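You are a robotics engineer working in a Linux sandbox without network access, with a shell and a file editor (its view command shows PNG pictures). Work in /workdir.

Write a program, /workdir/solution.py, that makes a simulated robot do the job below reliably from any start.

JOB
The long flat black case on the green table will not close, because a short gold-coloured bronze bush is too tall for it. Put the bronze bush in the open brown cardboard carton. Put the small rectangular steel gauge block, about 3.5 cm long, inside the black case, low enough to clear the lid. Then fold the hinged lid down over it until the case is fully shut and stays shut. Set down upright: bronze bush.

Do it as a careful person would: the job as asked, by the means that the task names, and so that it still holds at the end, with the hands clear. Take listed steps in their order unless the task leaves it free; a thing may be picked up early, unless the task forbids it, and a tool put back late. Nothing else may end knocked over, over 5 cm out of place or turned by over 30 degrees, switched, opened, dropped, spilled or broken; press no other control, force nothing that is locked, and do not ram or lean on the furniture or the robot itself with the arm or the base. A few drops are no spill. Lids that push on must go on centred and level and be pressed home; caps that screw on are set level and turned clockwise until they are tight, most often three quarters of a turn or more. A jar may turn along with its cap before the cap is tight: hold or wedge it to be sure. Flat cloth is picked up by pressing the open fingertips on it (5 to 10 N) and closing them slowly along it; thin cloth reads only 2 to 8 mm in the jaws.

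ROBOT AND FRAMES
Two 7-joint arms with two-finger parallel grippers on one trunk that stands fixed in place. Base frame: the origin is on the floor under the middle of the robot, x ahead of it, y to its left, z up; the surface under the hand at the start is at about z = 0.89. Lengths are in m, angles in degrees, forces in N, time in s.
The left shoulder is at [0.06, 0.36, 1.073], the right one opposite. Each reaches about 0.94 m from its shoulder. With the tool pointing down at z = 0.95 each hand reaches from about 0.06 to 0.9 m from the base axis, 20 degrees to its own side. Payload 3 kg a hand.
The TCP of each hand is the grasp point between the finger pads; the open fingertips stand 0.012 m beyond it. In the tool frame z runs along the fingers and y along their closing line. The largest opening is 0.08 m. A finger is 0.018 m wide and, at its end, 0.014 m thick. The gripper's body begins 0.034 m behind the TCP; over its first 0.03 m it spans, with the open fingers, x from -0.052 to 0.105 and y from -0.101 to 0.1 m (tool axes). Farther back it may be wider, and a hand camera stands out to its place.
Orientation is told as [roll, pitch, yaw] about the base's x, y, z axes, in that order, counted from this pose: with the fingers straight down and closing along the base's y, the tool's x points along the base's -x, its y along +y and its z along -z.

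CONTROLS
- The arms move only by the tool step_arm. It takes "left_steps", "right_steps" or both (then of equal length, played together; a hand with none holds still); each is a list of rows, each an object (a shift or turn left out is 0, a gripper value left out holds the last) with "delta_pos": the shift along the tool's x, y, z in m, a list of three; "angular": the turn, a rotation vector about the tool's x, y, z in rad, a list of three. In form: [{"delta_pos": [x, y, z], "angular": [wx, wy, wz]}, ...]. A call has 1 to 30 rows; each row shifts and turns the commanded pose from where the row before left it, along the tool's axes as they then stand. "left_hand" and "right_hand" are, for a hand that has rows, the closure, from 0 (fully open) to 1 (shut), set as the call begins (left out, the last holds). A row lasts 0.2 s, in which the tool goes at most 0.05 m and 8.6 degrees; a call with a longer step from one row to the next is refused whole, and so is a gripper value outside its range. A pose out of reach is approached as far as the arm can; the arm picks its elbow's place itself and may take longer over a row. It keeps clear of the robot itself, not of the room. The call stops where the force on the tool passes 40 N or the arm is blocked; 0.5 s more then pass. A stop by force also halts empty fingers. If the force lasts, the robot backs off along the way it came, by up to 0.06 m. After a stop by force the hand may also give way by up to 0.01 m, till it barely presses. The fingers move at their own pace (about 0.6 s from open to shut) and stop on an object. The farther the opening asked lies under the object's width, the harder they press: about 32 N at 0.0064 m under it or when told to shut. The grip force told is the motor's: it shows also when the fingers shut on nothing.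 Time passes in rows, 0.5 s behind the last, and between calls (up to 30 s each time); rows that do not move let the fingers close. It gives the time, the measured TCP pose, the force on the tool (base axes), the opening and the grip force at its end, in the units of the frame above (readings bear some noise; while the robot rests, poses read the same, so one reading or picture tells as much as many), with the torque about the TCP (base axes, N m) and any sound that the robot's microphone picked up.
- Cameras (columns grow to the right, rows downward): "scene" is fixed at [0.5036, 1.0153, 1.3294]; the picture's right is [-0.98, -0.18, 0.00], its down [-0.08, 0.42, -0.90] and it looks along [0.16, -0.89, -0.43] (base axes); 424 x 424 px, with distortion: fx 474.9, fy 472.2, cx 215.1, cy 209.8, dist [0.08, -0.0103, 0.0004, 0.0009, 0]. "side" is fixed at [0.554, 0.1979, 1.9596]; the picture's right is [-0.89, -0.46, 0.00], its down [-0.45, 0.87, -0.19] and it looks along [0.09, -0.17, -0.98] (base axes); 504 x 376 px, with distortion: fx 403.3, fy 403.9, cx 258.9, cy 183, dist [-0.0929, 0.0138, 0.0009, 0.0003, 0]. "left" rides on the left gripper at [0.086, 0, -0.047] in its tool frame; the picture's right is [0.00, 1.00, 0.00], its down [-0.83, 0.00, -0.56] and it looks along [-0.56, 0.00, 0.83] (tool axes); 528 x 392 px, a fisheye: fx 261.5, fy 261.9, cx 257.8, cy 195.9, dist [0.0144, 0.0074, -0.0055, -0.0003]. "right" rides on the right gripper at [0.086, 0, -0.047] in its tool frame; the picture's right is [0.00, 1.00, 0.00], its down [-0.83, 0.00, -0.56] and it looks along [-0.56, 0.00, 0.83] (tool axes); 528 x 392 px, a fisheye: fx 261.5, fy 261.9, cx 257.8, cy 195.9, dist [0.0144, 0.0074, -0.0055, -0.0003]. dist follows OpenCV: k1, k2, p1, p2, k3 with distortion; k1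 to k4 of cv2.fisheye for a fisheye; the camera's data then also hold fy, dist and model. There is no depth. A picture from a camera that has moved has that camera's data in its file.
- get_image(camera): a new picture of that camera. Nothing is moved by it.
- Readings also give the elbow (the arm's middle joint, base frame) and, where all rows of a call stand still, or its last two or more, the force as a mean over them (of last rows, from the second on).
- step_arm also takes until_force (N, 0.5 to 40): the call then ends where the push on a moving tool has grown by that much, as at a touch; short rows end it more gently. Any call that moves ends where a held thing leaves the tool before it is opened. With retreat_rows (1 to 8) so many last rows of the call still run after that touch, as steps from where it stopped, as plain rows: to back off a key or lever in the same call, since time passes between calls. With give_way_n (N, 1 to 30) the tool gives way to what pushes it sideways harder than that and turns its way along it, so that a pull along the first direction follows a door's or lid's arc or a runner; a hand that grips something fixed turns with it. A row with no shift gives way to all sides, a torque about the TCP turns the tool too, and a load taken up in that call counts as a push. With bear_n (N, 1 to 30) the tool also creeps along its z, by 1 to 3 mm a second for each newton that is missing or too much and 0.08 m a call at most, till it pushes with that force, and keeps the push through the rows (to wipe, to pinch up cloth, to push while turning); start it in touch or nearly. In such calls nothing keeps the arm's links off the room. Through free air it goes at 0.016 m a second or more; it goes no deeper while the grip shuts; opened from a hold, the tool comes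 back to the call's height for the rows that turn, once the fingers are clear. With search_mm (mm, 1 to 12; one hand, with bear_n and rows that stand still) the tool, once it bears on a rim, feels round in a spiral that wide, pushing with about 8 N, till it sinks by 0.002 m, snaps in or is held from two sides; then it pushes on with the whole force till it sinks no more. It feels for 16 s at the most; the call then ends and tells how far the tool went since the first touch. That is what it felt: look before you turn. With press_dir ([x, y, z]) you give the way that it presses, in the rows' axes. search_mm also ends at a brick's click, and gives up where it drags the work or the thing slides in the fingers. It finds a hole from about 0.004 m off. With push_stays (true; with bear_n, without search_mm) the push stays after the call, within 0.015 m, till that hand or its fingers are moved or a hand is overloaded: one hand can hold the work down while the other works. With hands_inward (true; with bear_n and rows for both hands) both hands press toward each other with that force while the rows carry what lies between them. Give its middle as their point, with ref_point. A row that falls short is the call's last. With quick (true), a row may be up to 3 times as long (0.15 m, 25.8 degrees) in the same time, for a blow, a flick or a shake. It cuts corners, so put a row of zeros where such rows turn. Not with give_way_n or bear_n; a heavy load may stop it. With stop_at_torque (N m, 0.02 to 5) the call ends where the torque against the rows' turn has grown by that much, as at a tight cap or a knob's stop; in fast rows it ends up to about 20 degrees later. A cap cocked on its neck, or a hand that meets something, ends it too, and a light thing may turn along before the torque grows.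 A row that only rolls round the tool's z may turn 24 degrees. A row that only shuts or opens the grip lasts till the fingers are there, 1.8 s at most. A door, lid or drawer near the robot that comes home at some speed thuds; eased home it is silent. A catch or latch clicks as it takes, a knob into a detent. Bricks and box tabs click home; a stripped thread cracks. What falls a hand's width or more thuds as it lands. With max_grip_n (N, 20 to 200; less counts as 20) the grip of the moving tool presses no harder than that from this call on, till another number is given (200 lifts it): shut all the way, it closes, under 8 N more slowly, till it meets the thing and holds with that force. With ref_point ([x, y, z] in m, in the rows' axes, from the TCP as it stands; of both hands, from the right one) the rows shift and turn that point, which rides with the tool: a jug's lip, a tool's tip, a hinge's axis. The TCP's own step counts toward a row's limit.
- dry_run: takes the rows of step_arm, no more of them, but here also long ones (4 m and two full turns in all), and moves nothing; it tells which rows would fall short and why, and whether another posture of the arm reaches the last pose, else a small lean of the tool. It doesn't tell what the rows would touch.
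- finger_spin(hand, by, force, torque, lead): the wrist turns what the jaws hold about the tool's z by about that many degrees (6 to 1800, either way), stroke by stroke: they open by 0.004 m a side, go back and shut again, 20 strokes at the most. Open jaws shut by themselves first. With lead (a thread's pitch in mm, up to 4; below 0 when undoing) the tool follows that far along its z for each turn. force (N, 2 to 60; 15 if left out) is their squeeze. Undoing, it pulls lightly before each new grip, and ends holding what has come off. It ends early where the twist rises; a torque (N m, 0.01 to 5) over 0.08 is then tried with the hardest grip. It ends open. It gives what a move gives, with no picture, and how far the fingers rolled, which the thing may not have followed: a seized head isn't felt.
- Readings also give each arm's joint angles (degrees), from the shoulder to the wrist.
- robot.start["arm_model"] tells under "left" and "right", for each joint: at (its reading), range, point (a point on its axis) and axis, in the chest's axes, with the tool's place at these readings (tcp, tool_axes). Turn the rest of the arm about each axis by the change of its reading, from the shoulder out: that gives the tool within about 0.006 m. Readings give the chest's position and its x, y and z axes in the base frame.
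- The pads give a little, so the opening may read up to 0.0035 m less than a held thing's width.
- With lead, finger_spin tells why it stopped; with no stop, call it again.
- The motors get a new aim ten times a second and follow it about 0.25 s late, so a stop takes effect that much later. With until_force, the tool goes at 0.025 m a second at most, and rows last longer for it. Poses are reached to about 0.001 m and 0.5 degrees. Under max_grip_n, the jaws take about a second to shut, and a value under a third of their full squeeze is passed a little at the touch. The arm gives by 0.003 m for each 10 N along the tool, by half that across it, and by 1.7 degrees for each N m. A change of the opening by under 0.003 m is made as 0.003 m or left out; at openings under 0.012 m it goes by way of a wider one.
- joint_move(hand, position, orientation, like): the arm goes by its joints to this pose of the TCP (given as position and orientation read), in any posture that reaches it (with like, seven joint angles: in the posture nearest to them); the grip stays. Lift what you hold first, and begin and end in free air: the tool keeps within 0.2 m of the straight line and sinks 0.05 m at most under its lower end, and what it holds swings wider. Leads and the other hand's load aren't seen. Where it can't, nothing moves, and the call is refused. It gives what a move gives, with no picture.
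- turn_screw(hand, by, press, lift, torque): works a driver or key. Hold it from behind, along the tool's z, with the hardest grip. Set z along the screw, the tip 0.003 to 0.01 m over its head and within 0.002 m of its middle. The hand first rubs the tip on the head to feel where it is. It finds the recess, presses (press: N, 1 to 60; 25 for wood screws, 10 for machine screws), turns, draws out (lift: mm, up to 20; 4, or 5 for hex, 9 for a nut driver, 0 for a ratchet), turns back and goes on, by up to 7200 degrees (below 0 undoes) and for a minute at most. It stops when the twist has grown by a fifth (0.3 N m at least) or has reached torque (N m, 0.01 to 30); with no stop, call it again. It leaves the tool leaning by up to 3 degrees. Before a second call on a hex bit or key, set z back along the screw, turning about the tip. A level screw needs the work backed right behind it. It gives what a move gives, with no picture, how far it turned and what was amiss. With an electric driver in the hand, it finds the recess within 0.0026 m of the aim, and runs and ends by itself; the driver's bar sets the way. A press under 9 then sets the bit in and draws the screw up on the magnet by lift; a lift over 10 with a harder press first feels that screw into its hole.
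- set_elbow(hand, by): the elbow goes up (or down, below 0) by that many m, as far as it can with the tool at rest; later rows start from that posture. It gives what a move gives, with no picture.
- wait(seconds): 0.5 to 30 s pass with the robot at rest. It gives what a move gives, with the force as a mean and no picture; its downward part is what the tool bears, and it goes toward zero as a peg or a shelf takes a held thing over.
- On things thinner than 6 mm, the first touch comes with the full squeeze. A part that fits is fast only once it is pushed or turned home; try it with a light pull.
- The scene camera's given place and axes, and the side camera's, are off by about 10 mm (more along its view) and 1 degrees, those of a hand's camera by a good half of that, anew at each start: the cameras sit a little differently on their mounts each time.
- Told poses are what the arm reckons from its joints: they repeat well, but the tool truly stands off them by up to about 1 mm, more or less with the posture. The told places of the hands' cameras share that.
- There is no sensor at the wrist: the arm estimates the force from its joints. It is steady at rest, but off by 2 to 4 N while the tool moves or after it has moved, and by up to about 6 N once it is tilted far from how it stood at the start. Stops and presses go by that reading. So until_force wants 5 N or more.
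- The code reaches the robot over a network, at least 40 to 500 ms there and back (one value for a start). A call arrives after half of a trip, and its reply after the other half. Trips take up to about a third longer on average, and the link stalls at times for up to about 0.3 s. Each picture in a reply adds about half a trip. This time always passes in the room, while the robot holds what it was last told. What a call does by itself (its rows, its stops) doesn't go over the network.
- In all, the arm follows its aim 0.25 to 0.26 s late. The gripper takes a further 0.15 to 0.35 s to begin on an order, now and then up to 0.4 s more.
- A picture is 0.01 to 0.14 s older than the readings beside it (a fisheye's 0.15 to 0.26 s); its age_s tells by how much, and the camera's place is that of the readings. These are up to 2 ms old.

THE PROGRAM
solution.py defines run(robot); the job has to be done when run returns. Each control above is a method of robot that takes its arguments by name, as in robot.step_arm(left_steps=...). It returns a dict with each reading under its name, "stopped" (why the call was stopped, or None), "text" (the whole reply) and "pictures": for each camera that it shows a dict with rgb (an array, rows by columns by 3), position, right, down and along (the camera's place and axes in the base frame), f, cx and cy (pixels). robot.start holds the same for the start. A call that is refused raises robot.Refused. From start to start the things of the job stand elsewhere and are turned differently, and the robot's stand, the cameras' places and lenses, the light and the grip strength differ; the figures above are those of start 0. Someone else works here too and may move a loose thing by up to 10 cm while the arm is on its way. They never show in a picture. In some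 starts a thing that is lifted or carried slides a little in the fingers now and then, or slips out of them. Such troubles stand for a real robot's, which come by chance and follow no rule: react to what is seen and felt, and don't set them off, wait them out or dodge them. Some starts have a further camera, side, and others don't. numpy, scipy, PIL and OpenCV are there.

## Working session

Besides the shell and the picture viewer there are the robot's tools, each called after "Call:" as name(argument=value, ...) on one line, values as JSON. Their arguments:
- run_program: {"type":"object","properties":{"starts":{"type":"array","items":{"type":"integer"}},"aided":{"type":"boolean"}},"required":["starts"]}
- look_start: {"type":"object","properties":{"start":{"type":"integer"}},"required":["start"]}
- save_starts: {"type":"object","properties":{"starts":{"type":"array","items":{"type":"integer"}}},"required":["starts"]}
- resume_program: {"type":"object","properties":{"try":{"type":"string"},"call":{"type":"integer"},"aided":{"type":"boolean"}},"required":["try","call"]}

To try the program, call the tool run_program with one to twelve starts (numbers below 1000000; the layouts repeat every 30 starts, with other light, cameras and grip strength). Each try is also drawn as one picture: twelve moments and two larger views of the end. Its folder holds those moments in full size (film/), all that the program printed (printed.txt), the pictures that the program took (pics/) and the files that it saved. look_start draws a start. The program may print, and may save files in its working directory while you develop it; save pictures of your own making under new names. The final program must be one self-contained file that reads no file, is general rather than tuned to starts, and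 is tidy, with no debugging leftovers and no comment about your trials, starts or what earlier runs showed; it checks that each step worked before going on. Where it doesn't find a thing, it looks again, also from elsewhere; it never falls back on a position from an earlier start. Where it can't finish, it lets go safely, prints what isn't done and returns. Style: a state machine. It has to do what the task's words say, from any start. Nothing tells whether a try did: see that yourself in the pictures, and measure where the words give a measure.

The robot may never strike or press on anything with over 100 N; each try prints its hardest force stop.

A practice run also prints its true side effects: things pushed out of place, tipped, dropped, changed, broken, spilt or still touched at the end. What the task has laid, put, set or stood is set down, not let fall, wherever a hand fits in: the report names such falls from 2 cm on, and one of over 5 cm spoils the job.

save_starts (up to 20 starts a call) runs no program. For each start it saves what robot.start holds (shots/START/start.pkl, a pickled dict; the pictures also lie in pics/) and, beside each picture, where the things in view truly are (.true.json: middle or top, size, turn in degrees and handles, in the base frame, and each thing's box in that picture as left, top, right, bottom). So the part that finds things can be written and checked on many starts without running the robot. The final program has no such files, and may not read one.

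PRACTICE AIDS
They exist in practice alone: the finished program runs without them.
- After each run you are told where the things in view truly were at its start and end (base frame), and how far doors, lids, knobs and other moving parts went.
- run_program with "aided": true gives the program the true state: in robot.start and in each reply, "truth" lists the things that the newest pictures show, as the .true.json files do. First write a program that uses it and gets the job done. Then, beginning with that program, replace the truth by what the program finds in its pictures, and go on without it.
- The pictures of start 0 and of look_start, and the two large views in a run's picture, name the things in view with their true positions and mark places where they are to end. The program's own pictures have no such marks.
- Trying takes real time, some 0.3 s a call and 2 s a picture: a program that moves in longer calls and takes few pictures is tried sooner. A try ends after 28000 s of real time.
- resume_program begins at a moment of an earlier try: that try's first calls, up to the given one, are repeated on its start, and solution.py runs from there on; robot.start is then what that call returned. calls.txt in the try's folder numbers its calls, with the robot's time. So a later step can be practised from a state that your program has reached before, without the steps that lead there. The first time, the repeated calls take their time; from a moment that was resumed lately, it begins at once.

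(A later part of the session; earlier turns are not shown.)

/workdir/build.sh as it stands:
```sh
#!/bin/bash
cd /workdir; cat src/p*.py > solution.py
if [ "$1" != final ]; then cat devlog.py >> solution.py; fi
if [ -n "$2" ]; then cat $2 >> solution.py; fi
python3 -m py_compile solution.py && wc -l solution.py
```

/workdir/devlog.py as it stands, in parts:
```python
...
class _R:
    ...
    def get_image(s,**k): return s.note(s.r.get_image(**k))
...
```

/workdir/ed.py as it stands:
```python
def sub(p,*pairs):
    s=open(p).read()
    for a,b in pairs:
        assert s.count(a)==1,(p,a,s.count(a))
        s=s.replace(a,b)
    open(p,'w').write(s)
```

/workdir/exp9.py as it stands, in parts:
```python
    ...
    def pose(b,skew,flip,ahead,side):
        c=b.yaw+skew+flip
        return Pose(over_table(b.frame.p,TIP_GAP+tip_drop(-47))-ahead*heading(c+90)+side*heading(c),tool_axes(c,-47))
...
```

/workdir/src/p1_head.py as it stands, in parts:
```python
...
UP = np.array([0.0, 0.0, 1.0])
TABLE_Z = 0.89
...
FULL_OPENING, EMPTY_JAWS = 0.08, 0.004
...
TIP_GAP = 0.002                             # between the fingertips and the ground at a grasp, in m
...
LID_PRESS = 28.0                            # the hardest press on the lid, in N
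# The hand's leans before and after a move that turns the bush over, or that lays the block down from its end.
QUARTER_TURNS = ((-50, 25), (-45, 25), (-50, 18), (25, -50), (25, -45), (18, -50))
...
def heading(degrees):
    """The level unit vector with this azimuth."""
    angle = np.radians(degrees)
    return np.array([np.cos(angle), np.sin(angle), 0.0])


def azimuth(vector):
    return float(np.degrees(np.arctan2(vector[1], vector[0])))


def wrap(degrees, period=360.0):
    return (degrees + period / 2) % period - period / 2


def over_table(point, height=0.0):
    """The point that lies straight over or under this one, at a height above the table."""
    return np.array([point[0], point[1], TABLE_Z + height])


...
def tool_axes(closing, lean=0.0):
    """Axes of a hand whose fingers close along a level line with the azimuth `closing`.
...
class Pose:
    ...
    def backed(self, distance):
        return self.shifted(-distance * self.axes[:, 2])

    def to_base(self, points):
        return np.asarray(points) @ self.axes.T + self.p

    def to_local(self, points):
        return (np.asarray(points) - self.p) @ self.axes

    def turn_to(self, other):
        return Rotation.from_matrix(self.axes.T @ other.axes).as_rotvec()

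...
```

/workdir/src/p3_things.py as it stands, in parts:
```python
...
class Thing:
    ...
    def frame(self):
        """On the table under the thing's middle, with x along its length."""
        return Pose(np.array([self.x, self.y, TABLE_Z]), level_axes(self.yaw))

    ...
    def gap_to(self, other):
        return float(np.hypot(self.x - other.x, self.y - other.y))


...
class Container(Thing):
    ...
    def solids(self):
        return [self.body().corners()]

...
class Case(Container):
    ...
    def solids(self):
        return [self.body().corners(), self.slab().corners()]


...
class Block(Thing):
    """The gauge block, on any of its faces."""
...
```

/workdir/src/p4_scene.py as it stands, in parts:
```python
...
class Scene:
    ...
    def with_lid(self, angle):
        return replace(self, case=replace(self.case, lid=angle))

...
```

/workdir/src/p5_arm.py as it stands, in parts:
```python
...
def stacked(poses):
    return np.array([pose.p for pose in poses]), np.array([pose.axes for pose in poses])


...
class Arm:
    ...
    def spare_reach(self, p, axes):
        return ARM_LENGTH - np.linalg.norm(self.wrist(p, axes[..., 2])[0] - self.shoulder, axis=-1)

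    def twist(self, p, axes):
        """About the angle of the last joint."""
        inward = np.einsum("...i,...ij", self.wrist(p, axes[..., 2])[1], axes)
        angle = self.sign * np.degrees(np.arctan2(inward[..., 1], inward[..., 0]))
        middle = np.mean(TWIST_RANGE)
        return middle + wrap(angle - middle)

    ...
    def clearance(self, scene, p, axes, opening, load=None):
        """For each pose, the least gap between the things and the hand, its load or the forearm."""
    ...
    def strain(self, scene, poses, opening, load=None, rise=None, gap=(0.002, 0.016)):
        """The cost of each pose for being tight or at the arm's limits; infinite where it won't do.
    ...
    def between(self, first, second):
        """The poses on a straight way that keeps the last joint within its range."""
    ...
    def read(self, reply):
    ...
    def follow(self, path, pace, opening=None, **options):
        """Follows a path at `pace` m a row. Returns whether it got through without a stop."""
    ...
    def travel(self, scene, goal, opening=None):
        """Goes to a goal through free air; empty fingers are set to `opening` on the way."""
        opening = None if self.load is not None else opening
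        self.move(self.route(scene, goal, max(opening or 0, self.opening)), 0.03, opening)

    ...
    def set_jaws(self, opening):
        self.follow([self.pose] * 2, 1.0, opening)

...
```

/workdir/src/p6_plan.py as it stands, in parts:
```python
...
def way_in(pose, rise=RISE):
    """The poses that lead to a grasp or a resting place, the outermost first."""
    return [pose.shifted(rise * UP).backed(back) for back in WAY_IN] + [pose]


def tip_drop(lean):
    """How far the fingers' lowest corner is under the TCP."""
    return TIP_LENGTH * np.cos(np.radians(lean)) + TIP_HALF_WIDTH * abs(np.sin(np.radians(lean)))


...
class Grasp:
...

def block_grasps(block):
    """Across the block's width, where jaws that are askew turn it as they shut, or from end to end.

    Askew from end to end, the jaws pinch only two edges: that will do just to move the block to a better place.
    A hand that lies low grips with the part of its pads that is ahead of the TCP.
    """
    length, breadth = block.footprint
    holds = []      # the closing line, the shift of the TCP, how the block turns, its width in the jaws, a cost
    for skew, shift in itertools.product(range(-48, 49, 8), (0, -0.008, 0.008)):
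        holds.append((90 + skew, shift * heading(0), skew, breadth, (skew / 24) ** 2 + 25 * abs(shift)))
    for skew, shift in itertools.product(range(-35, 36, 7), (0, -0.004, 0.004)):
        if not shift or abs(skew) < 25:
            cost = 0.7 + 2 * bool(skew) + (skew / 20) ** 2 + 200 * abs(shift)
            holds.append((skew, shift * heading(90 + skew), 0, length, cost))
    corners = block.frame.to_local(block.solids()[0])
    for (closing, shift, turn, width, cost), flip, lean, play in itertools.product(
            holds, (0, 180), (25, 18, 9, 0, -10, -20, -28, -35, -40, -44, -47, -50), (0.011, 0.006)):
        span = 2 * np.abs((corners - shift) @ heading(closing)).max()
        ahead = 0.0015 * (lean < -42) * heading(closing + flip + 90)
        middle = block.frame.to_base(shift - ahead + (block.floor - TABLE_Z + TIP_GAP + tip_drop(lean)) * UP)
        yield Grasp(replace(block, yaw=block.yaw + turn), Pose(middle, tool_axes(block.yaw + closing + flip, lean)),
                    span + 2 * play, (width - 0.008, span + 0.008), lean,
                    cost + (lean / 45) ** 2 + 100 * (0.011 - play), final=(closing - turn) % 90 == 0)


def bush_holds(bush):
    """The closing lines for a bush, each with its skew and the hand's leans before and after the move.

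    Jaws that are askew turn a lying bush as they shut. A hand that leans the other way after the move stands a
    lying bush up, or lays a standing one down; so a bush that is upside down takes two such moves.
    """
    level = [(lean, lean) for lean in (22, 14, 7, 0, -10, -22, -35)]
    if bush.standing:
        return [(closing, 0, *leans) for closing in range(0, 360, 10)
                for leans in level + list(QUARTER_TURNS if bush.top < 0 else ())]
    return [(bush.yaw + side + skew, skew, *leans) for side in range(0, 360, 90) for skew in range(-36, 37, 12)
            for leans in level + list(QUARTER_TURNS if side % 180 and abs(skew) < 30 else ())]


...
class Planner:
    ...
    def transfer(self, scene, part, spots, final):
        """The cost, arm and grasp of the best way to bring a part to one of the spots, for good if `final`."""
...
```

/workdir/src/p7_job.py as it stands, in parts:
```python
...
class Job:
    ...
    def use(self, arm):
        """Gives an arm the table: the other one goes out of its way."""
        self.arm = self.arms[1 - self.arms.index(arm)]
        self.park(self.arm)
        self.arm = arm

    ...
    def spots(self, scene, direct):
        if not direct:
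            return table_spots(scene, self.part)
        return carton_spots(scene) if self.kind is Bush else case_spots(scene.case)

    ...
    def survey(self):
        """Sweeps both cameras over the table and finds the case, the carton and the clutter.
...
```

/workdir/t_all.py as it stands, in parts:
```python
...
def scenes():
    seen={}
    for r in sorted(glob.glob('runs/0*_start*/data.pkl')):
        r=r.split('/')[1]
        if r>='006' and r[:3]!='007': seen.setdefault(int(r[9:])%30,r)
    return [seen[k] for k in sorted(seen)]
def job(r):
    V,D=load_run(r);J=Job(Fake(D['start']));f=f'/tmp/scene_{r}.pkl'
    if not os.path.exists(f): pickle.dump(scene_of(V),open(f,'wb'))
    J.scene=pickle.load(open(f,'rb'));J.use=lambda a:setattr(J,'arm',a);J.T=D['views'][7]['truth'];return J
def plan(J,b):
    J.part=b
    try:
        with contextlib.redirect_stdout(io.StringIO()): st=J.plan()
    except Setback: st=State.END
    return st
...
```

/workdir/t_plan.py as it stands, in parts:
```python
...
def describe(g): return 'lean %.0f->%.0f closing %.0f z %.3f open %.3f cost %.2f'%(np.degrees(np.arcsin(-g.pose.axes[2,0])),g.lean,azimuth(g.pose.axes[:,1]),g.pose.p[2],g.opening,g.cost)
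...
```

```bash
cd /workdir && cat t_plan.py | head -40; cat > t_12b.py <<'EOF'
from t_all import *
from dataclasses import replace
J=job('037_start222');a=J.arms[1];S=J.scene;b=Block(0.9238,0.0315,110)
print([ (i,B.pose.p.round(3),B.half.round(3)) for i,B in enumerate(S.boxes)])
for arm in J.arms:
  for lean in(-44,-47,-50):
    for head in ((-34,-30,-26,-22,-18,-14,-10,-6,-1,3,6,10) if arm is a else (10,15,20,25,30)):
        g=Pose(over_table(b.frame.p,TIP_GAP+tip_drop(lean))-0.003*heading(head),tool_axes(head-90,lean))
        p,A=stacked(way_in(g,0.0))
        sp=arm.spare_reach(p,A).min()
        if sp>-0.012: print(arm.side,lean,head,'spare %.4f'%sp,'gap',arm.clearance(S,p,A,0.056).round(4),'twist %.0f'%arm.twist(p,A)[-1])
EOF
python3 t_12b.py
```

```text
from dev import *
class Fake:
    Refused=ValueError
    def __init__(s,st): s.start=st
def describe(g): return 'lean %.0f->%.0f closing %.0f z %.3f open %.3f cost %.2f'%(np.degrees(np.arcsin(-g.pose.axes[2,0])),g.lean,azimuth(g.pose.axes[:,1]),g.pose.p[2],g.opening,g.cost)
if __name__=='__main__':
  for f in (sys.argv[1:] or sorted(glob.glob('data/s*.pkl'))):
    V,cams,T=load_cal(f);W=V[:8];J=Job(Fake(pickle.load(open(f,'rb'))[1]))
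    case=find_case(W);J.scene=Scene.seen_in(W,case,find_carton(W,case.solids()));J.use=lambda a:setattr(J,'arm',a)
    print(f)
    for J.step in (0,1):
        J.part=J.scene.search(J.kind,W)[0][0];J.part=replace(J.part,top=1) if J.step==0 else J.part;t=time.time();st=J.plan()
        if st is State.END: continue
        S=J.wanted;c,a,g=J.planner.transfer(S,J.part,J.spots(S,J.direct),J.direct)
        pl=J.planner.placings(S,a,g,J.spots(S,J.direct))[0]
        print('  ',st.name,'direct',J.direct,'lid %.0f'%J.wanted.case.lid,a.side,describe(g),'total %.2f'%c,'%.1fs'%(time.time()-t),'skew %.0f'%(g.held.yaw-J.part.yaw))
        for P,l in ((g.pose,None),(pl[1],g.corners)):
            p,A=stacked([P]);print('        ',P.p.round(3),'closing %.0f'%azimuth(P.axes[:,1]),'gap %.3f reach %.3f twist %.0f'%(a.clearance(S,p,A,g.opening,l)[0],a.spare_reach(p,A)[0],a.twist(p,A)[0]))
    a,path=J.planner.lid_stroke(J.scene,12);print('   lid',a.side,path[1].p.round(3),azimuth(path[1].axes[:,1]))
[(0, array([ 0.661, -0.066,  0.899]), array([0.14 , 0.003, 0.009])), (1, array([0.656, 0.028, 0.899]), array([0.14 , 0.003, 0.009])), (2, array([ 0.522, -0.025,  0.899]), array([0.003, 0.05 , 0.009])), (3, array([ 0.795, -0.013,  0.899]), array([0.003, 0.05 , 0.009])), (4, array([ 0.662, -0.088,  0.955]), array([0.14 , 0.05 , 0.006])), (5, array([ 0.809, -0.081,  0.955]), array([0.008, 0.02 , 0.004])), (6, array([0.646, 0.236, 0.92 ]), array([0.18 , 0.003, 0.03 ])), (7, array([0.492, 0.296, 0.92 ]), array([0.18 , 0.003, 0.03 ])), (8, array([0.504, 0.101, 0.92 ]), array([0.003, 0.085, 0.03 ])), (9, array([0.634, 0.431, 0.92 ]), array([0.003, 0.085, 0.03 ])), (10, array([1.118, 0.35 , 0.954]), array([0.305, 0.2  , 0.021])), (11, array([1.146, 0.35 , 0.932]), array([0.335, 0.173, 0.042]))]
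left -44 -34 spare -0.0006 gap [-0.0037 -0.0214 -0.0272 -0.0272] twist -202
left -44 -30 spare 0.0006 gap [-0.0003 -0.0214 -0.0242 -0.0242] twist -195
left -44 -26 spare 0.0013 gap [ 0.0031 -0.0148 -0.0242 -0.0242] twist -189
left -44 -22 spare 0.0016 gap [ 0.0064 -0.0077 -0.0242 -0.0242] twist -182
left -44 -18 spare 0.0015 gap [ 0.0096 -0.0007 -0.0185 -0.0185] twist -175
left -44 -14 spare 0.0010 gap [ 0.0127  0.0011 -0.0119 -0.0119] twist -169
left -44 -10 spare 0.0001 gap [ 0.0157  0.003  -0.0054 -0.0054] twist -162
left -44 -6 spare -0.0012 gap [0.0186 0.0053 0.0011 0.0011] twist -156
left -44 -1 spare -0.0036 gap [0.022  0.0075 0.0054 0.0054] twist -148
left -44 3 spare -0.0060 gap [0.0183 0.0091 0.0072 0.0072] twist -143
left -44 6 spare -0.0083 gap [0.0145 0.0103 0.0085 0.0085] twist -139
left -44 10 spare -0.0118 gap [0.0099 0.012  0.0104 0.0104] twist -134
left -47 -34 spare 0.0026 gap [-0.0043 -0.0239 -0.0247 -0.0247] twist -203
left -47 -30 spare 0.0037 gap [ 0.0007 -0.0193 -0.0227 -0.0227] twist -196
left -47 -26 spare 0.0043 gap [ 0.0048 -0.0121 -0.0227 -0.0227] twist -189
left -47 -22 spare 0.0046 gap [ 0.0081 -0.0049 -0.0227 -0.0227] twist -182
left -47 -18 spare 0.0045 gap [ 0.0114  0.0012 -0.0166 -0.0166] twist -175
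left -47 -14 spare 0.0041 gap [ 0.0146  0.0025 -0.01   -0.01  ] twist -168
left -47 -10 spare 0.0033 gap [ 0.0176  0.0045 -0.0034 -0.0034] twist -161
left -47 -6 spare 0.0021 gap [0.0205 0.0068 0.0031 0.0031] twist -154
left -47 -1 spare -0.0001 gap [0.0193 0.0086 0.0036 0.0036] twist -146
left -47 3 spare -0.0025 gap [0.0141 0.0102 0.0036 0.0036] twist -141
left -47 6 spare -0.0047 gap [0.0099 0.0112 0.0045 0.0045] twist -136
left -47 10 spare -0.0082 gap [0.0035 0.0091 0.0069 0.0069] twist -131
left -50 -34 spare 0.0052 gap [-0.0053 -0.0241 -0.0224 -0.0224] twist -205
left -50 -30 spare 0.0061 gap [ 0.0022 -0.0168 -0.0211 -0.0211] twist -198
left -50 -26 spare 0.0066 gap [ 0.0064 -0.0095 -0.0211 -0.0211] twist -190
left -50 -22 spare 0.0068 gap [ 0.0098 -0.0022 -0.0211 -0.0211] twist -182
left -50 -18 spare 0.0068 gap [ 0.0131  0.0025 -0.0147 -0.0147] twist -174
left -50 -14 spare 0.0064 gap [ 0.0163  0.004  -0.0081 -0.0081] twist -167
left -50 -10 spare 0.0057 gap [ 0.0186  0.006  -0.0043 -0.0043] twist -159
left -50 -6 spare 0.0047 gap [ 0.0158  0.0079 -0.0074 -0.0074] twist -152
left -50 -1 spare 0.0027 gap [ 0.0156  0.0081 -0.0092 -0.0092] twist -144
left -50 3 spare 0.0004 gap [ 0.0106  0.0081 -0.0092 -0.0092] twist -138
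left -50 6 spare -0.0017 gap [ 0.0064  0.0072 -0.0083 -0.0083] twist -134
left -50 10 spare -0.0051 gap [-0.0016  0.0034 -0.0056 -0.0056] twist -129
```

```bash
cd /workdir && cp -r src /tmp/src_before_sweep && python3 - <<'EOF'
s=open('src/p6_plan.py').read()
i=s.index('def block_grasps(block):');j=s.index('def bush_holds(bush):')
new='''def block_holds(block):
    """The closing lines for a block, each with the TCP's shift, how the block turns, its width in the jaws and a cost.

    Across its width, jaws that are askew turn it as they shut, and jaws that stand to one side sweep it in.
    Askew from end to end they pinch only two edges, which will do just to move it to a better place; beyond its
    diagonal it may shoot out of them, so that is the last resort.
    """
    length, breadth = block.footprint
    diagonal = np.degrees(np.arctan2(breadth, length))
    for skew, (along, aside) in itertools.product(
            range(-56, 57, 8), ((0, 0), (-0.008, 0), (0.008, 0), (0, -0.016), (0, 0.016))):
        if abs(skew) + diagonal < 72:
            cost = (skew / 24) ** 2 + 25 * abs(along) + 150 * abs(aside)
            yield 90 + skew, along * heading(0) + aside * heading(90 + skew), skew, breadth, cost
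    for skew, shift in itertools.product(range(-28, 29, 7), (0, -0.004, 0.004)):
        cost = 0.7 + 2 * bool(skew) + (skew / 20) ** 2 + 200 * abs(shift) + 8 * (abs(skew) > diagonal)
        yield skew, shift * heading(90 + skew), 0, length, cost


def block_grasps(block):
    """A hand that lies low grips with the part of its pads that is ahead of the TCP."""
    corners = block.frame.to_local(block.solids()[0])
    for closing, shift, turn, width, cost in block_holds(block):
        span = 2 * np.abs((corners - shift) @ heading(closing)).max()
        x, y, _ = block.frame.to_base(shift @ heading(closing) * heading(closing))
        held = replace(block, x=x, y=y, yaw=block.yaw + turn)
        for flip, lean, play in itertools.product((0, 180), BLOCK_LEANS, (0.011, 0.006)):
            if span + 2 * play > FULL_OPENING:
                continue
            ahead = 0.0025 * (lean < -42) * heading(closing + flip + 90)
            middle = block.frame.to_base(shift - ahead + (block.floor - TABLE_Z + TIP_GAP + tip_drop(lean)) * UP)
            yield Grasp(held, Pose(middle, tool_axes(block.yaw + closing + flip, lean)), span + 2 * play,
                        (width - 0.008, min(span, length_of(block)) + 0.008), lean,
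                        cost + (lean / 45) ** 2 + 100 * (0.011 - play), final=(closing - turn) % 90 == 0)


'''.replace('min(span, length_of(block))','span')
open('src/p6_plan.py','w').write(s[:i]+new+s[j:])
from ed import sub
sub('src/p1_head.py',("# The hand's leans before and after","BLOCK_LEANS = (25, 18, 9, 0, -10, -20, -28, -35, -40, -44, -47, -50)    # of the hand as it grasps the block\n# The hand's leans before and after"))
EOF
./build.sh; awk 'length>120' src/*.py; cat > t_reach.py <<'EOF'
from t_all import *
def one(r):
    J=job(r);J.step=1;t=J.T['gauge block'];b=Block(*t['centre'][:2],t['yaw']+90);t0=time.process_time()
    st=plan(J,b)
    if st.name=='END': return '%d none'%(int(r[9:])%30)
    dt=time.process_time()-t0
    S=J.wanted;c,a,g=J.planner.transfer(S,b,J.spots(S,J.direct),J.direct)
    W=way_in(g.pose,g.rise);p,A=stacked(W)
    return ' '.join(map(str,(int(r[9:])%30,st.name,a.side,'lid %.0f direct %d total %.1f'%(S.case.lid,J.direct,c),describe(g),'skew %.0f'%wrap(azimuth(g.pose.axes[:,1])-b.yaw-90*(g.widths[0]<0.02),180),'w %.0f sweep %.3f'%(g.widths[0]*1e3+8,g.held.gap_to(b)),'spare %.4f gap %.4f'%(a.spare_reach(p,A).min(),a.clearance(S,p,A,g.opening).min()),'%.0fs'%dt)))
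if __name__=='__main__':
    print('\n'.join(mp.Pool().map(one,scenes()+['031_start1152','037_start222','037_start252','037_start282','037_start312','035_start192'],1)))
EOF
python3 t_reach.py
```

```text
2040 solution.py
0 GRASP left lid 105 direct 1 total 2.5 lean -28->-28 closing -95 z 0.907 open 0.045 cost 1.03 skew 16 w 9 sweep 0.002 spare 0.0385 gap 0.0079 0s
1 SWING_LID right lid 85 direct 1 total 2.3 lean 25->25 closing 161 z 0.907 open 0.051 cost 1.51 skew 24 w 9 sweep 0.003 spare 0.1558 gap 0.0101 3s
2 GRASP left lid 105 direct 1 total 0.5 lean 18->18 closing 114 z 0.906 open 0.038 cost 0.47 skew 8 w 9 sweep 0.001 spare 0.1096 gap 0.0148 1s
3 GRASP left lid 105 direct 1 total 4.7 lean -47->-47 closing -63 z 0.907 open 0.057 cost 2.59 skew 0 w 35 sweep 0.000 spare 0.0251 gap 0.0066 2s
4 GRASP left lid 105 direct 1 total 2.0 lean -35->-35 closing -67 z 0.907 open 0.057 cost 1.30 skew 0 w 35 sweep 0.000 spare 0.0297 gap 0.0118 0s
5 GRASP left lid 105 direct 1 total 1.1 lean 9->9 closing 110 z 0.905 open 0.057 cost 0.74 skew 0 w 35 sweep 0.000 spare 0.0204 gap 0.0143 1s
6 GRASP left lid 105 direct 1 total 0.2 lean 18->18 closing 89 z 0.906 open 0.031 cost 0.16 skew 0 w 9 sweep 0.000 spare 0.0532 gap 0.0192 1s
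7 GRASP right lid 105 direct 1 total 3.0 lean -35->-35 closing 8 z 0.907 open 0.031 cost 0.60 skew 0 w 9 sweep 0.000 spare 0.0569 gap 0.0038 1s
8 GRASP left lid 105 direct 1 total 3.0 lean 9->9 closing 49 z 0.905 open 0.045 cost 0.68 skew -16 w 9 sweep 0.002 spare 0.0097 gap 0.0079 1s
9 GRASP left lid 105 direct 1 total 0.2 lean 18->18 closing 90 z 0.906 open 0.031 cost 0.16 skew 0 w 9 sweep 0.000 spare 0.0335 gap 0.0163 1s
10 GRASP left lid 105 direct 1 total 0.2 lean 18->18 closing 82 z 0.906 open 0.031 cost 0.16 skew 0 w 9 sweep 0.000 spare 0.0421 gap 0.0192 1s
11 GRASP right lid 105 direct 1 total 0.2 lean 0->0 closing 29 z 0.904 open 0.031 cost 0.00 skew 0 w 9 sweep 0.000 spare 0.2087 gap 0.0220 2s
12 GRASP left lid 105 direct 0 total 21.8 lean -47->-47 closing -98 z 0.907 open 0.057 cost 14.55 skew -28 w 35 sweep 0.000 spare 0.0061 gap 0.0017 4s
13 GRASP right lid 105 direct 1 total 1.6 lean 18->18 closing 149 z 0.906 open 0.051 cost 1.36 skew 24 w 9 sweep 0.003 spare 0.0320 gap 0.0137 1s
14 GRASP right lid 105 direct 1 total 0.3 lean 0->0 closing -129 z 0.904 open 0.031 cost 0.00 skew -0 w 9 sweep 0.000 spare 0.0301 gap 0.0220 2s
15 GRASP left lid 105 direct 1 total 1.2 lean 18->18 closing 69 z 0.906 open 0.057 cost 0.86 skew 0 w 35 sweep 0.000 spare 0.0270 gap 0.0112 0s
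16 GRASP right lid 105 direct 1 total 6.0 lean -44->-44 closing -25 z 0.907 open 0.062 cost 3.93 skew 40 w 9 sweep 0.005 spare 0.0304 gap 0.0112 2s
17 GRASP left lid 105 direct 1 total 1.2 lean 18->18 closing 175 z 0.906 open 0.057 cost 0.86 skew 0 w 35 sweep 0.000 spare 0.1060 gap 0.0156 1s
18 TURN_CARTON left lid 105 direct 1 total 5.1 lean -40->-40 closing -100 z 0.907 open 0.062 cost 3.77 skew 40 w 9 sweep 0.005 spare 0.0193 gap 0.0103 5s
19 GRASP left lid 105 direct 1 total 0.6 lean 18->18 closing 160 z 0.906 open 0.040 cost 0.60 skew -16 w 9 sweep 0.000 spare 0.0483 gap 0.0146 1s
20 GRASP left lid 105 direct 1 total 0.2 lean 9->9 closing 47 z 0.905 open 0.036 cost 0.15 skew 8 w 9 sweep 0.000 spare 0.0331 gap 0.0211 1s
21 GRASP left lid 105 direct 1 total 3.3 lean -35->-35 closing -93 z 0.907 open 0.057 cost 2.10 skew 0 w 35 sweep 0.000 spare 0.0379 gap 0.0091 0s
22 GRASP left lid 105 direct 1 total 0.1 lean 9->9 closing 80 z 0.905 open 0.031 cost 0.04 skew 0 w 9 sweep 0.000 spare 0.0837 gap 0.0135 2s
23 GRASP left lid 105 direct 1 total 0.7 lean 9->9 closing -82 z 0.905 open 0.031 cost 0.04 skew 0 w 9 sweep 0.000 spare 0.0938 gap 0.0094 3s
24 GRASP right lid 105 direct 1 total 0.2 lean 18->18 closing -172 z 0.906 open 0.031 cost 0.16 skew 0 w 9 sweep 0.000 spare 0.0736 gap 0.0154 1s
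25 GRASP right lid 105 direct 1 total 3.8 lean -35->-35 closing -0 z 0.907 open 0.057 cost 1.30 skew 0 w 35 sweep 0.000 spare 0.1067 gap 0.0034 1s
26 GRASP left lid 105 direct 1 total 1.5 lean 18->18 closing 83 z 0.906 open 0.044 cost 1.16 skew -24 w 9 sweep 0.000 spare 0.0391 gap 0.0116 1s
27 GRASP left lid 105 direct 1 total 0.7 lean 9->9 closing 142 z 0.905 open 0.040 cost 0.48 skew 16 w 9 sweep 0.000 spare 0.0481 gap 0.0120 1s
28 GRASP left lid 105 direct 1 total 0.2 lean 18->18 closing 109 z 0.906 open 0.031 cost 0.16 skew 0 w 9 sweep 0.000 spare 0.0399 gap 0.0192 1s
29 GRASP left lid 105 direct 1 total 0.0 lean 9->9 closing 3 z 0.905 open 0.031 cost 0.04 skew 0 w 9 sweep 0.000 spare 0.0575 gap 0.0213 2s
12 GRASP left lid 105 direct 0 total 22.5 lean -47->-47 closing -91 z 0.907 open 0.058 cost 13.69 skew -21 w 35 sweep 0.000 spare 0.0031 gap 0.0039 4s
12 GRASP left lid 105 direct 0 total 19.7 lean -47->-47 closing -98 z 0.907 open 0.057 cost 14.55 skew -28 w 35 sweep 0.000 spare 0.0061 gap 0.0031 4s
12 GRASP left lid 105 direct 0 total 22.7 lean -47->-47 closing -91 z 0.907 open 0.058 cost 13.69 skew -21 w 35 sweep 0.000 spare 0.0031 gap 0.0036 4s
12 GRASP left lid 105 direct 0 total 22.6 lean -47->-47 closing -91 z 0.907 open 0.058 cost 13.69 skew -21 w 35 sweep 0.000 spare 0.0031 gap 0.0037 4s
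12 GRASP left lid 105 direct 0 total 22.6 lean -47->-47 closing -91 z 0.907 open 0.058 cost 13.69 skew -21 w 35 sweep 0.000 spare 0.0031 gap 0.0037 4s
12 GRASP left lid 105 direct 0 total 20.1 lean -47->-47 closing -98 z 0.907 open 0.057 cost 14.55 skew -28 w 35 sweep 0.000 spare 0.0061 gap 0.0021 4s
```

```bash
cd /workdir && cat > t_12b.py <<'EOF'
from t_all import *
J=job('037_start222');a=J.arms[1];S=J.scene;b=Block(0.9238,0.0315,110)
for lean in(-44,-47,-50):
  for head in (-22,-18,-14,-10):
    for aside in (0.008,0.012,0.016,0.02):
        g=Pose(over_table(b.frame.p,TIP_GAP+tip_drop(lean))-0.0025*heading(head)+aside*heading(head+90),tool_axes(head-90,lean))
        p,A=stacked(way_in(g,0.0));op=min(0.08,0.034+2*aside+0.012)
        full=a.clearance(S,p,A,op)
        S2=S.with_lid(0);S3=replace(S2,carton=replace(S.carton,x=0.3));S4=replace(S3,furniture=())
        print(lean,head,aside,'spare %.4f'%a.spare_reach(p,A).min(),'gap',full.round(4),'nolid %.4f nocarton %.4f notray %.4f'%tuple(a.clearance(s,p,A,op).min() for s in(S2,S3,S4)))
EOF
python3 t_12b.py
```

```text
-44 -22 0.008 spare 0.0009 gap [ 0.0018 -0.0112 -0.0242 -0.0242] nolid -0.0242 nocarton -0.0242 notray 0.0138
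-44 -22 0.012 spare 0.0007 gap [-0.0012 -0.0127 -0.0242 -0.0242] nolid -0.0242 nocarton -0.0242 notray 0.0130
-44 -22 0.016 spare 0.0006 gap [-0.0042 -0.0142 -0.0242 -0.0242] nolid -0.0242 nocarton -0.0242 notray 0.0138
-44 -22 0.02 spare 0.0004 gap [-0.0061 -0.0157 -0.0242 -0.0242] nolid -0.0242 nocarton -0.0242 notray 0.0138
-44 -18 0.008 spare 0.0014 gap [ 0.0057 -0.0036 -0.0215 -0.0215] nolid -0.0215 nocarton -0.0215 notray 0.0138
-44 -18 0.012 spare 0.0016 gap [ 0.0032 -0.0051 -0.0227 -0.0227] nolid -0.0227 nocarton -0.0227 notray 0.0138
-44 -18 0.016 spare 0.0017 gap [ 0.0008 -0.0061 -0.0239 -0.0239] nolid -0.0239 nocarton -0.0239 notray 0.0138
-44 -18 0.02 spare 0.0018 gap [-0.0008 -0.0073 -0.0242 -0.0242] nolid -0.0242 nocarton -0.0242 notray 0.0138
-44 -14 0.008 spare 0.0015 gap [ 0.0096 -0.0001 -0.0144 -0.0144] nolid -0.0144 nocarton -0.0144 notray 0.0137
-44 -14 0.012 spare 0.0020 gap [ 0.0076 -0.0018 -0.0153 -0.0153] nolid -0.0153 nocarton -0.0153 notray 0.0138
-44 -14 0.016 spare 0.0024 gap [ 0.0057 -0.0037 -0.0163 -0.0163] nolid -0.0163 nocarton -0.0163 notray 0.0138
-44 -14 0.02 spare 0.0029 gap [ 0.0045 -0.0049 -0.0173 -0.0173] nolid -0.0173 nocarton -0.0173 notray 0.0138
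-44 -10 0.008 spare 0.0012 gap [ 0.0133  0.0013 -0.0073 -0.0073] nolid -0.0073 nocarton -0.0073 notray 0.0095
-44 -10 0.012 spare 0.0020 gap [ 0.0119  0.0005 -0.008  -0.008 ] nolid -0.0080 nocarton -0.0080 notray 0.0098
-44 -10 0.016 spare 0.0028 gap [ 0.0106  0.0001 -0.0087 -0.0087] nolid -0.0087 nocarton -0.0087 notray 0.0103
-44 -10 0.02 spare 0.0035 gap [ 0.0097 -0.0001 -0.0093 -0.0093] nolid -0.0093 nocarton -0.0093 notray 0.0109
-47 -22 0.008 spare 0.0039 gap [ 0.0036 -0.0084 -0.0227 -0.0227] nolid -0.0227 nocarton -0.0227 notray 0.0102
-47 -22 0.012 spare 0.0038 gap [ 0.0006 -0.0099 -0.0227 -0.0227] nolid -0.0227 nocarton -0.0227 notray 0.0102
-47 -22 0.016 spare 0.0036 gap [-0.0024 -0.0114 -0.0227 -0.0227] nolid -0.0227 nocarton -0.0227 notray 0.0102
-47 -22 0.02 spare 0.0034 gap [-0.0043 -0.0129 -0.0227 -0.0227] nolid -0.0227 nocarton -0.0227 notray 0.0102
-47 -18 0.008 spare 0.0044 gap [ 0.0075 -0.002  -0.0195 -0.0195] nolid -0.0195 nocarton -0.0195 notray 0.0078
-47 -18 0.012 spare 0.0046 gap [ 0.0051 -0.0038 -0.0208 -0.0208] nolid -0.0208 nocarton -0.0208 notray 0.0087
-47 -18 0.016 spare 0.0047 gap [ 0.0026 -0.0039 -0.022  -0.022 ] nolid -0.0220 nocarton -0.0220 notray 0.0097
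-47 -18 0.02 spare 0.0048 gap [ 0.001  -0.0054 -0.0227 -0.0227] nolid -0.0227 nocarton -0.0227 notray 0.0102
-47 -14 0.008 spare 0.0046 gap [ 0.0114  0.0011 -0.0124 -0.0124] nolid -0.0124 nocarton -0.0124 notray 0.0018
-47 -14 0.012 spare 0.0051 gap [ 0.0095 -0.0003 -0.0134 -0.0134] nolid -0.0134 nocarton -0.0134 notray 0.0025
-47 -14 0.016 spare 0.0055 gap [ 0.0076 -0.0021 -0.0143 -0.0143] nolid -0.0143 nocarton -0.0143 notray 0.0034
-47 -14 0.02 spare 0.0059 gap [ 0.0063 -0.0032 -0.0153 -0.0153] nolid -0.0153 nocarton -0.0153 notray 0.0045
-47 -10 0.008 spare 0.0044 gap [ 0.0152  0.0028 -0.0053 -0.0053] nolid -0.0053 nocarton -0.0053 notray -0.0029
-47 -10 0.012 spare 0.0052 gap [ 0.0138  0.002  -0.006  -0.006 ] nolid -0.0060 nocarton -0.0060 notray -0.0023
-47 -10 0.016 spare 0.0059 gap [ 0.0124  0.0013 -0.0067 -0.0067] nolid -0.0067 nocarton -0.0067 notray -0.0016
-47 -10 0.02 spare 0.0066 gap [ 0.0116  0.0011 -0.0074 -0.0074] nolid -0.0074 nocarton -0.0074 notray -0.0007
-50 -22 0.008 spare 0.0061 gap [ 0.0052 -0.0057 -0.0211 -0.0211] nolid -0.0211 nocarton -0.0211 notray 0.0045
-50 -22 0.012 spare 0.0060 gap [ 0.0022 -0.0072 -0.0211 -0.0211] nolid -0.0211 nocarton -0.0211 notray 0.0057
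-50 -22 0.016 spare 0.0058 gap [-0.0007 -0.0087 -0.0211 -0.0211] nolid -0.0211 nocarton -0.0211 notray 0.0065
-50 -22 0.02 spare 0.0057 gap [-0.0026 -0.0102 -0.0211 -0.0211] nolid -0.0211 nocarton -0.0211 notray 0.0065
-50 -18 0.008 spare 0.0066 gap [ 0.0093 -0.0002 -0.0177 -0.0177] nolid -0.0177 nocarton -0.0177 notray -0.0036
-50 -18 0.012 spare 0.0068 gap [ 0.0068 -0.0021 -0.0189 -0.0189] nolid -0.0189 nocarton -0.0189 notray -0.0024
-50 -18 0.016 spare 0.0069 gap [ 0.0043 -0.0025 -0.0202 -0.0202] nolid -0.0202 nocarton -0.0202 notray -0.0012
-50 -18 0.02 spare 0.0071 gap [ 0.0028 -0.0037 -0.0211 -0.0211] nolid -0.0211 nocarton -0.0211 notray 0.0002
-50 -14 0.008 spare 0.0069 gap [ 0.0132  0.0024 -0.0105 -0.0105] nolid -0.0105 nocarton -0.0105 notray -0.0101
-50 -14 0.012 spare 0.0073 gap [ 0.0113  0.0014 -0.0115 -0.0115] nolid -0.0115 nocarton -0.0115 notray -0.0091
-50 -14 0.016 spare 0.0078 gap [ 0.0093 -0.0004 -0.0124 -0.0124] nolid -0.0124 nocarton -0.0124 notray -0.0079
-50 -14 0.02 spare 0.0082 gap [ 0.0081 -0.0013 -0.0134 -0.0134] nolid -0.0134 nocarton -0.0134 notray -0.0065
-50 -10 0.008 spare 0.0068 gap [ 0.017   0.0043 -0.0034 -0.0034] nolid -0.0152 nocarton -0.0152 notray -0.0152
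-50 -10 0.012 spare 0.0076 gap [ 0.0156  0.0035 -0.004  -0.004 ] nolid -0.0142 nocarton -0.0142 notray -0.0142
-50 -10 0.016 spare 0.0083 gap [ 0.0142  0.0028 -0.0047 -0.0047] nolid -0.0131 nocarton -0.0131 notray -0.0131
-50 -10 0.02 spare 0.0090 gap [ 0.0134  0.0024 -0.0054 -0.0054] nolid -0.0118 nocarton -0.0118 notray -0.0118
```

```bash
cd /workdir && cat > exp9.py <<'EOF'

def run(robot):
    J=Job(robot);J.survey();a=J.arms[1];J.use(a);S=J.scene
    rng=np.random.default_rng(0);home=np.array([0.815,0.11,0.89]);HEAD=-5
    def blk():
        for cam in ('left','scene','right'):
            t=[t for t in robot.get_image(camera=cam)['truth'] if t['name']=='gauge block']
            if t:
                t=t[0];c=t.get('now',t['centre']);return Block(c[0],c[1],t['yaw']+90,height=0.014 if c[2]>0.8955 else 0.009)
    def reset(b,yaw):
        opts=[]
        for f in (0,180):
            for f2 in (0,180):
                P=[Pose(over_table(b.frame.p,0.014),tool_axes(b.yaw+90+f)),Pose(over_table(home,0.0143),tool_axes(yaw+90+f2))]
                opts.append((a.strain(S,P,0.035).sum()+np.linalg.norm(P[0].turn_to(P[1])),P))
        c,(p,q)=min(opts,key=lambda o:o[0])
        if not np.isfinite(c): return False
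        a.travel(S,p.backed(0.03),0.035);a.follow([p,p],0.02);a.set_jaws(0.0)
        a.follow([p.backed(0.01)]+a.between(p.backed(0.01),q.backed(0.01))+[q.backed(0.003),q,q],0.02);a.set_jaws(0.035);a.follow([q.backed(0.05)],0.03)
        return True
    C=[(26,2.5,0,'A'),(26,2.5,16,'A'),(26,2.5,0,'M'),(21,6,0,'L'),(34,2.5,0,'A'),(42,2.5,0,'A')];R={}
    b=blk()
    for k in range(48):
        c=C[k%6];skew,ahead,aside,m=c
        if b is None or not reset(b,HEAD+90+skew): print('lost',b);break
        b=blk();head=b.yaw-90-skew;head=HEAD+wrap(head-HEAD,180);op=0.058 if not aside else 0.08
        g=Pose(over_table(b.frame.p,TIP_GAP+tip_drop(-47))-(ahead+rng.uniform(-1,1))/1e3*heading(head)+(aside+rng.uniform(-1,1))/1e3*heading(head+90),tool_axes(head-90,-47))
        a.travel(S,g.backed(0.055),op);a.follow([g,g],0.02)
        if m=='A': a.set_jaws(0.0)
        if m=='M': a.follow([g,g],1.0,0.0,max_grip_n=20)
        if m=='L': a.set_jaws(0.034)
        w=a.opening
        a.follow([g,g],1.0,0.058,**(dict(max_grip_n=200) if m=='M' else {}));a.follow([g.backed(0.055)],0.02)
        n=blk()
        R.setdefault(c,[]).append('%.0f/%+.0f/%.0f%s'%(w*1e3,(n.frame.p-b.frame.p)@heading(head)*1e3,wrap(n.yaw-b.yaw,180),'f' if b.height<0.01 else 'T' if n.height<0.01 else '') if n else 'gone')
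        b=n
    for key in R: print(key,' '.join(R[key]))
EOF
./build.sh final exp9.py
```

```text
2022 solution.py
```

Call:
run_program(starts=[20,50,80], aided=true)

```text
start 20: the program ran to its end; ended at 80 s after 29 calls; force stops 0; side effects: none; picture: runs/042_start20/film.png
truly, at the start (base frame, m): bronze bush middle [0.659, -0.065, 0.906], turned 90.0 degrees; parts carton top [0.6, 0.42, 0.893], turned -49.0 degrees; gauge block middle [0.822, 0.111, 0.897], turned 39.0 degrees; gauge case top [0.659, -0.065, 0.894], turned 93.0 degrees; gauge case lid middle [0.664, -0.134, 0.955], turned to 105.0 degrees (shut 0.0, open 105.0); job list sheet middle [0.559, -0.325, 0.893], its own corners [[0.441, -0.45, 0.893], [0.65, -0.47, 0.893], [0.677, -0.201, 0.893], [0.468, -0.181, 0.893]], 100% lying open; red clipboard middle [0.559, -0.313, 0.896], turned 84.0 degrees; red clipboard clip middle [0.573, -0.182, 0.901], turned to -0.0 degrees (shut 0.0, open 28.0); black gauge case middle [0.659, -0.065, 0.899], turned 93.0 degrees; packing list sheet middle [0.86, -0.342, 0.89], its own corners [[0.943, -0.185, 0.89], [0.73, -0.223, 0.891], [0.778, -0.498, 0.89], [0.991, -0.46, 0.89]], 100% lying open; open parts carton middle [0.6, 0.42, 0.92], turned -49.0 degrees
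truly, at the end (base frame, m): bronze bush middle [0.659, -0.065, 0.906], turned 90.0 degrees; parts carton top [0.6, 0.42, 0.893], turned -49.0 degrees; gauge block middle [0.842, 0.056, 0.897], turned 36.0 degrees; gauge case top [0.659, -0.065, 0.894], turned 93.0 degrees; gauge case lid middle [0.664, -0.134, 0.955], turned to 105.0 degrees (shut 0.0, open 105.0); stores slip middle [0.859, -0.098, 0.89], its own corners [[0.912, -0.146, 0.89], [0.896, -0.037, 0.89], [0.807, -0.05, 0.89], [0.823, -0.159, 0.89]], 100% lying open; black gauge case middle [0.659, -0.065, 0.899], turned 93.0 degrees; drawing sheet middle [1.085, 0.12, 0.975], its own corners [[1.198, 0.255, 0.966], [0.982, 0.262, 0.962], [0.972, -0.016, 0.976], [1.188, -0.023, 0.977]], 100% lying open; water bottle middle [1.051, -0.121, 0.991], turned 90.0 degrees; red clipboard clip middle [0.573, -0.182, 0.901], turned to -0.0 degrees (shut 0.0, open 28.0); lid middle [1.051, -0.121, 1.09], turned 90.0 degrees; foam tray insert middle [1.17, 0.108, 0.965], turned 89.0 degrees; chrome wrench middle [1.099, 0.307, 0.959], turned -180.0 degrees; packing list sheet middle [0.86, -0.342, 0.89], its own corners [[0.943, -0.185, 0.89], [0.73, -0.223, 0.891], [0.778, -0.498, 0.89], [0.991, -0.46, 0.89]], 100% lying open; open parts carton middle [0.6, 0.42, 0.92], turned -49.0 degrees; yellow note middle [1.16, -0.169, 0.891], its own corners [[1.2, -0.222, 0.89], [1.194, -0.112, 0.891], [1.119, -0.116, 0.89], [1.125, -0.226, 0.89]], 100% lying open
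truly, parts that move: gauge case lid turns from 0 (shut) to 105 (open) degrees: 105 at the start, 105 to 105 on the way, 105 at the end; red clipboard clip turns from 0 (shut) to 28 (open) degrees: -0 at the start, -0 to -0 on the way, -0 at the end
lost Block(x=0.842, y=0.056, yaw=126.0, floor=0.89, height=0.014)
(26, 2.5, 0, 'A') 34/+0/0

start 50: the program crashed; ended at 263 s after 99 calls; force stops 0; side effects: none; picture: runs/042_start50/film.png
truly, at the start (base frame, m): bronze bush middle [0.659, -0.065, 0.906], turned 90.0 degrees; parts carton top [0.6, 0.42, 0.893], turned -49.0 degrees; gauge block middle [0.822, 0.111, 0.897], turned 39.0 degrees; gauge case top [0.659, -0.065, 0.894], turned 93.0 degrees; gauge case lid middle [0.664, -0.134, 0.955], turned to 105.0 degrees (shut 0.0, open 105.0); red clipboard clip middle [0.573, -0.182, 0.901], turned to -0.0 degrees (shut 0.0, open 28.0); red clipboard middle [0.559, -0.312, 0.896], turned 84.0 degrees; job list sheet middle [0.559, -0.325, 0.893], its own corners [[0.441, -0.449, 0.893], [0.65, -0.47, 0.893], [0.677, -0.201, 0.893], [0.468, -0.181, 0.893]], 100% lying open; black gauge case middle [0.659, -0.065, 0.899], turned 93.0 degrees; open parts carton middle [0.6, 0.42, 0.92], turned -49.0 degrees; marker pen middle [0.53, 0.492, 0.902], turned -26.0 degrees; packing list sheet middle [0.861, -0.341, 0.89], its own corners [[0.943, -0.185, 0.89], [0.73, -0.223, 0.891], [0.778, -0.497, 0.89], [0.991, -0.46, 0.89]], 100% lying open; stores slip middle [0.859, -0.098, 0.89], its own corners [[0.912, -0.146, 0.89], [0.896, -0.037, 0.89], [0.807, -0.049, 0.89], [0.823, -0.158, 0.89]], 100% lying open; lid middle [1.051, -0.12, 1.09], turned 90.0 degrees
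truly, at the end (base frame, m): bronze bush middle [0.659, -0.065, 0.906], turned 90.0 degrees; parts carton top [0.602, 0.424, 0.893], turned -48.0 degrees; gauge block middle [0.829, 0.108, 0.897], turned 85.0 degrees; gauge case top [0.659, -0.065, 0.894], turned 93.0 degrees; gauge case lid middle [0.664, -0.134, 0.955], turned to 105.0 degrees (shut 0.0, open 105.0); stores slip middle [0.859, -0.098, 0.89], its own corners [[0.912, -0.146, 0.89], [0.896, -0.037, 0.89], [0.807, -0.049, 0.89], [0.823, -0.158, 0.89]], 100% lying open; black gauge case middle [0.659, -0.065, 0.899], turned 93.0 degrees; drawing sheet middle [1.085, 0.12, 0.975], its own corners [[1.198, 0.255, 0.966], [0.982, 0.262, 0.962], [0.972, -0.015, 0.976], [1.188, -0.023, 0.977]], 100% lying open; water bottle middle [1.051, -0.12, 0.991], turned 90.0 degrees; chrome wrench middle [1.099, 0.307, 0.959], turned -180.0 degrees; foam tray insert middle [1.17, 0.108, 0.965], turned 89.0 degrees; lid middle [1.051, -0.12, 1.09], turned 90.0 degrees; chrome wrench middle [1.099, 0.346, 0.959], turned -180.0 degrees; red clipboard clip middle [0.573, -0.182, 0.901], turned to -0.0 degrees (shut 0.0, open 28.0); open parts carton middle [0.602, 0.424, 0.92], turned -48.0 degrees; chrome wrench middle [1.099, 0.385, 0.959], turned -180.0 degrees
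truly, parts that move: gauge case lid turns from 0 (shut) to 105 (open) degrees: 105 at the start, 105 to 105 on the way, 105 at the end; red clipboard clip turns from 0 (shut) to 28 (open) degrees: -0 at the start, -0 to -0 on the way, -0 at the end
Traceback (most recent call last):
  File "solution.py", line 2010, in run
    if b is None or not reset(b,HEAD+90+skew): print('lost',b);break
                        ~~~~~^^^^^^^^^^^^^^^^
  File "solution.py", line 2003, in reset
    a.travel(S,p.backed(0.03),0.035);a.follow([p,p],0.02);a.set_jaws(0.0)
    ~~~~~~~~^^^^^^^^^^^^^^^^^^^^^^^^
  File "solution.py", line 1295, in travel
    self.move(self.route(scene, goal, max(opening or 0, self.opening)), 0.03, opening)
    ~~~~~~~~~^^^^^^^^^^^^^^^^^^^^^^^^^^^^^^^^^^^^^^^^^^^^^^^^^^^^^^^^^^^^^^^^^^^^^^^^^
  File "solution.py", line 1290, in move
    raise FellShort("the hand fell short")
<run_path>.FellShort: the hand fell short

start 80: the program ran to its end; ended at 1134 s after 500 calls; force stops 1, the hardest at 40 N; side effects: none; picture: runs/042_start80/film.png
truly, at the start (base frame, m): bronze bush middle [0.659, -0.065, 0.906], turned 90.0 degrees; parts carton top [0.6, 0.42, 0.893], turned -49.0 degrees; gauge block middle [0.822, 0.111, 0.897], turned 39.0 degrees; gauge case top [0.659, -0.065, 0.894], turned 93.0 degrees; gauge case lid middle [0.664, -0.134, 0.955], turned to 105.0 degrees (shut 0.0, open 105.0); red clipboard clip middle [0.573, -0.182, 0.901], turned to -0.0 degrees (shut 0.0, open 28.0); red clipboard middle [0.559, -0.313, 0.896], turned 84.0 degrees; job list sheet middle [0.559, -0.325, 0.893], its own corners [[0.441, -0.45, 0.893], [0.65, -0.47, 0.893], [0.677, -0.201, 0.893], [0.468, -0.181, 0.893]], 100%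 lying open; black gauge case middle [0.659, -0.065, 0.899], turned 93.0 degrees; open parts carton middle [0.6, 0.42, 0.92], turned -49.0 degrees; marker pen middle [0.531, 0.492, 0.902], turned -26.0 degrees; stores slip middle [0.859, -0.098, 0.89], its own corners [[0.912, -0.146, 0.89], [0.896, -0.037, 0.89], [0.807, -0.05, 0.89], [0.823, -0.159, 0.89]], 100% lying open
truly, at the end (base frame, m): bronze bush middle [0.659, -0.065, 0.906], turned 90.0 degrees; parts carton top [0.602, 0.421, 0.893], turned -48.0 degrees; gauge block middle [0.837, 0.108, 0.897], turned 86.0 degrees; gauge case top [0.659, -0.065, 0.894], turned 93.0 degrees; gauge case lid middle [0.664, -0.134, 0.955], turned to 105.0 degrees (shut 0.0, open 105.0); black gauge case middle [0.659, -0.065, 0.899], turned 93.0 degrees; stores slip middle [0.859, -0.098, 0.89], its own corners [[0.912, -0.146, 0.89], [0.896, -0.037, 0.89], [0.807, -0.05, 0.89], [0.823, -0.159, 0.89]], 100% lying open; drawing sheet middle [1.085, 0.12, 0.975], its own corners [[1.198, 0.255, 0.966], [0.982, 0.262, 0.962], [0.972, -0.016, 0.976], [1.188, -0.023, 0.977]], 100% lying open; open parts carton middle [0.602, 0.421, 0.92], turned -48.0 degrees; red clipboard clip middle [0.573, -0.182, 0.901], turned to -0.0 degrees (shut 0.0, open 28.0); water bottle middle [1.051, -0.121, 0.991], turned 90.0 degrees; chrome wrench middle [1.099, 0.307, 0.959], turned -180.0 degrees; lid middle [1.051, -0.121, 1.09], turned 90.0 degrees; foam tray insert middle [1.17, 0.108, 0.965], turned 89.0 degrees; chrome wrench middle [1.099, 0.346, 0.959], turned -180.0 degrees; chrome wrench middle [1.099, 0.385, 0.959], turned -180.0 degrees
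truly, parts that move: gauge case lid turns from 0 (shut) to 105 (open) degrees: 105 at the start, 105 to 105 on the way, 105 at the end; red clipboard clip turns from 0 (shut) to 28 (open) degrees: -0 at the start, -0 to -0 on the way, -0 at the end
lost Block(x=0.837, y=0.108, yaw=176.0, floor=0.89, height=0.014)
(26, 2.5, 0, 'A') 34/+0/0 34/+0/0 34/-1/0 34/+1/2 34/-0/1 34/+0/0
(26, 2.5, 16, 'A') 34/-1/4 8/+1/65 8/-6/64 33/-3/5 33/-2/5 34/-3/2
(26, 2.5, 0, 'M') 46/+0/0 50/+0/0 38/+1/0 35/+0/0 38/+0/1 42/+0/1
(21, 6, 0, 'L') 35/+1/0 34/+1/4 35/+0/0 35/+0/1 35/+0/1 35/-0/0
(34, 2.5, 0, 'A') 8/+12/54 8/+4/57 8/+7/57 8/+7/56 8/+2/56 8/+22/57
(42, 2.5, 0, 'A') 8/+10/49 8/+7/49 8/-5/48 8/-1/48 8/+10/48
```

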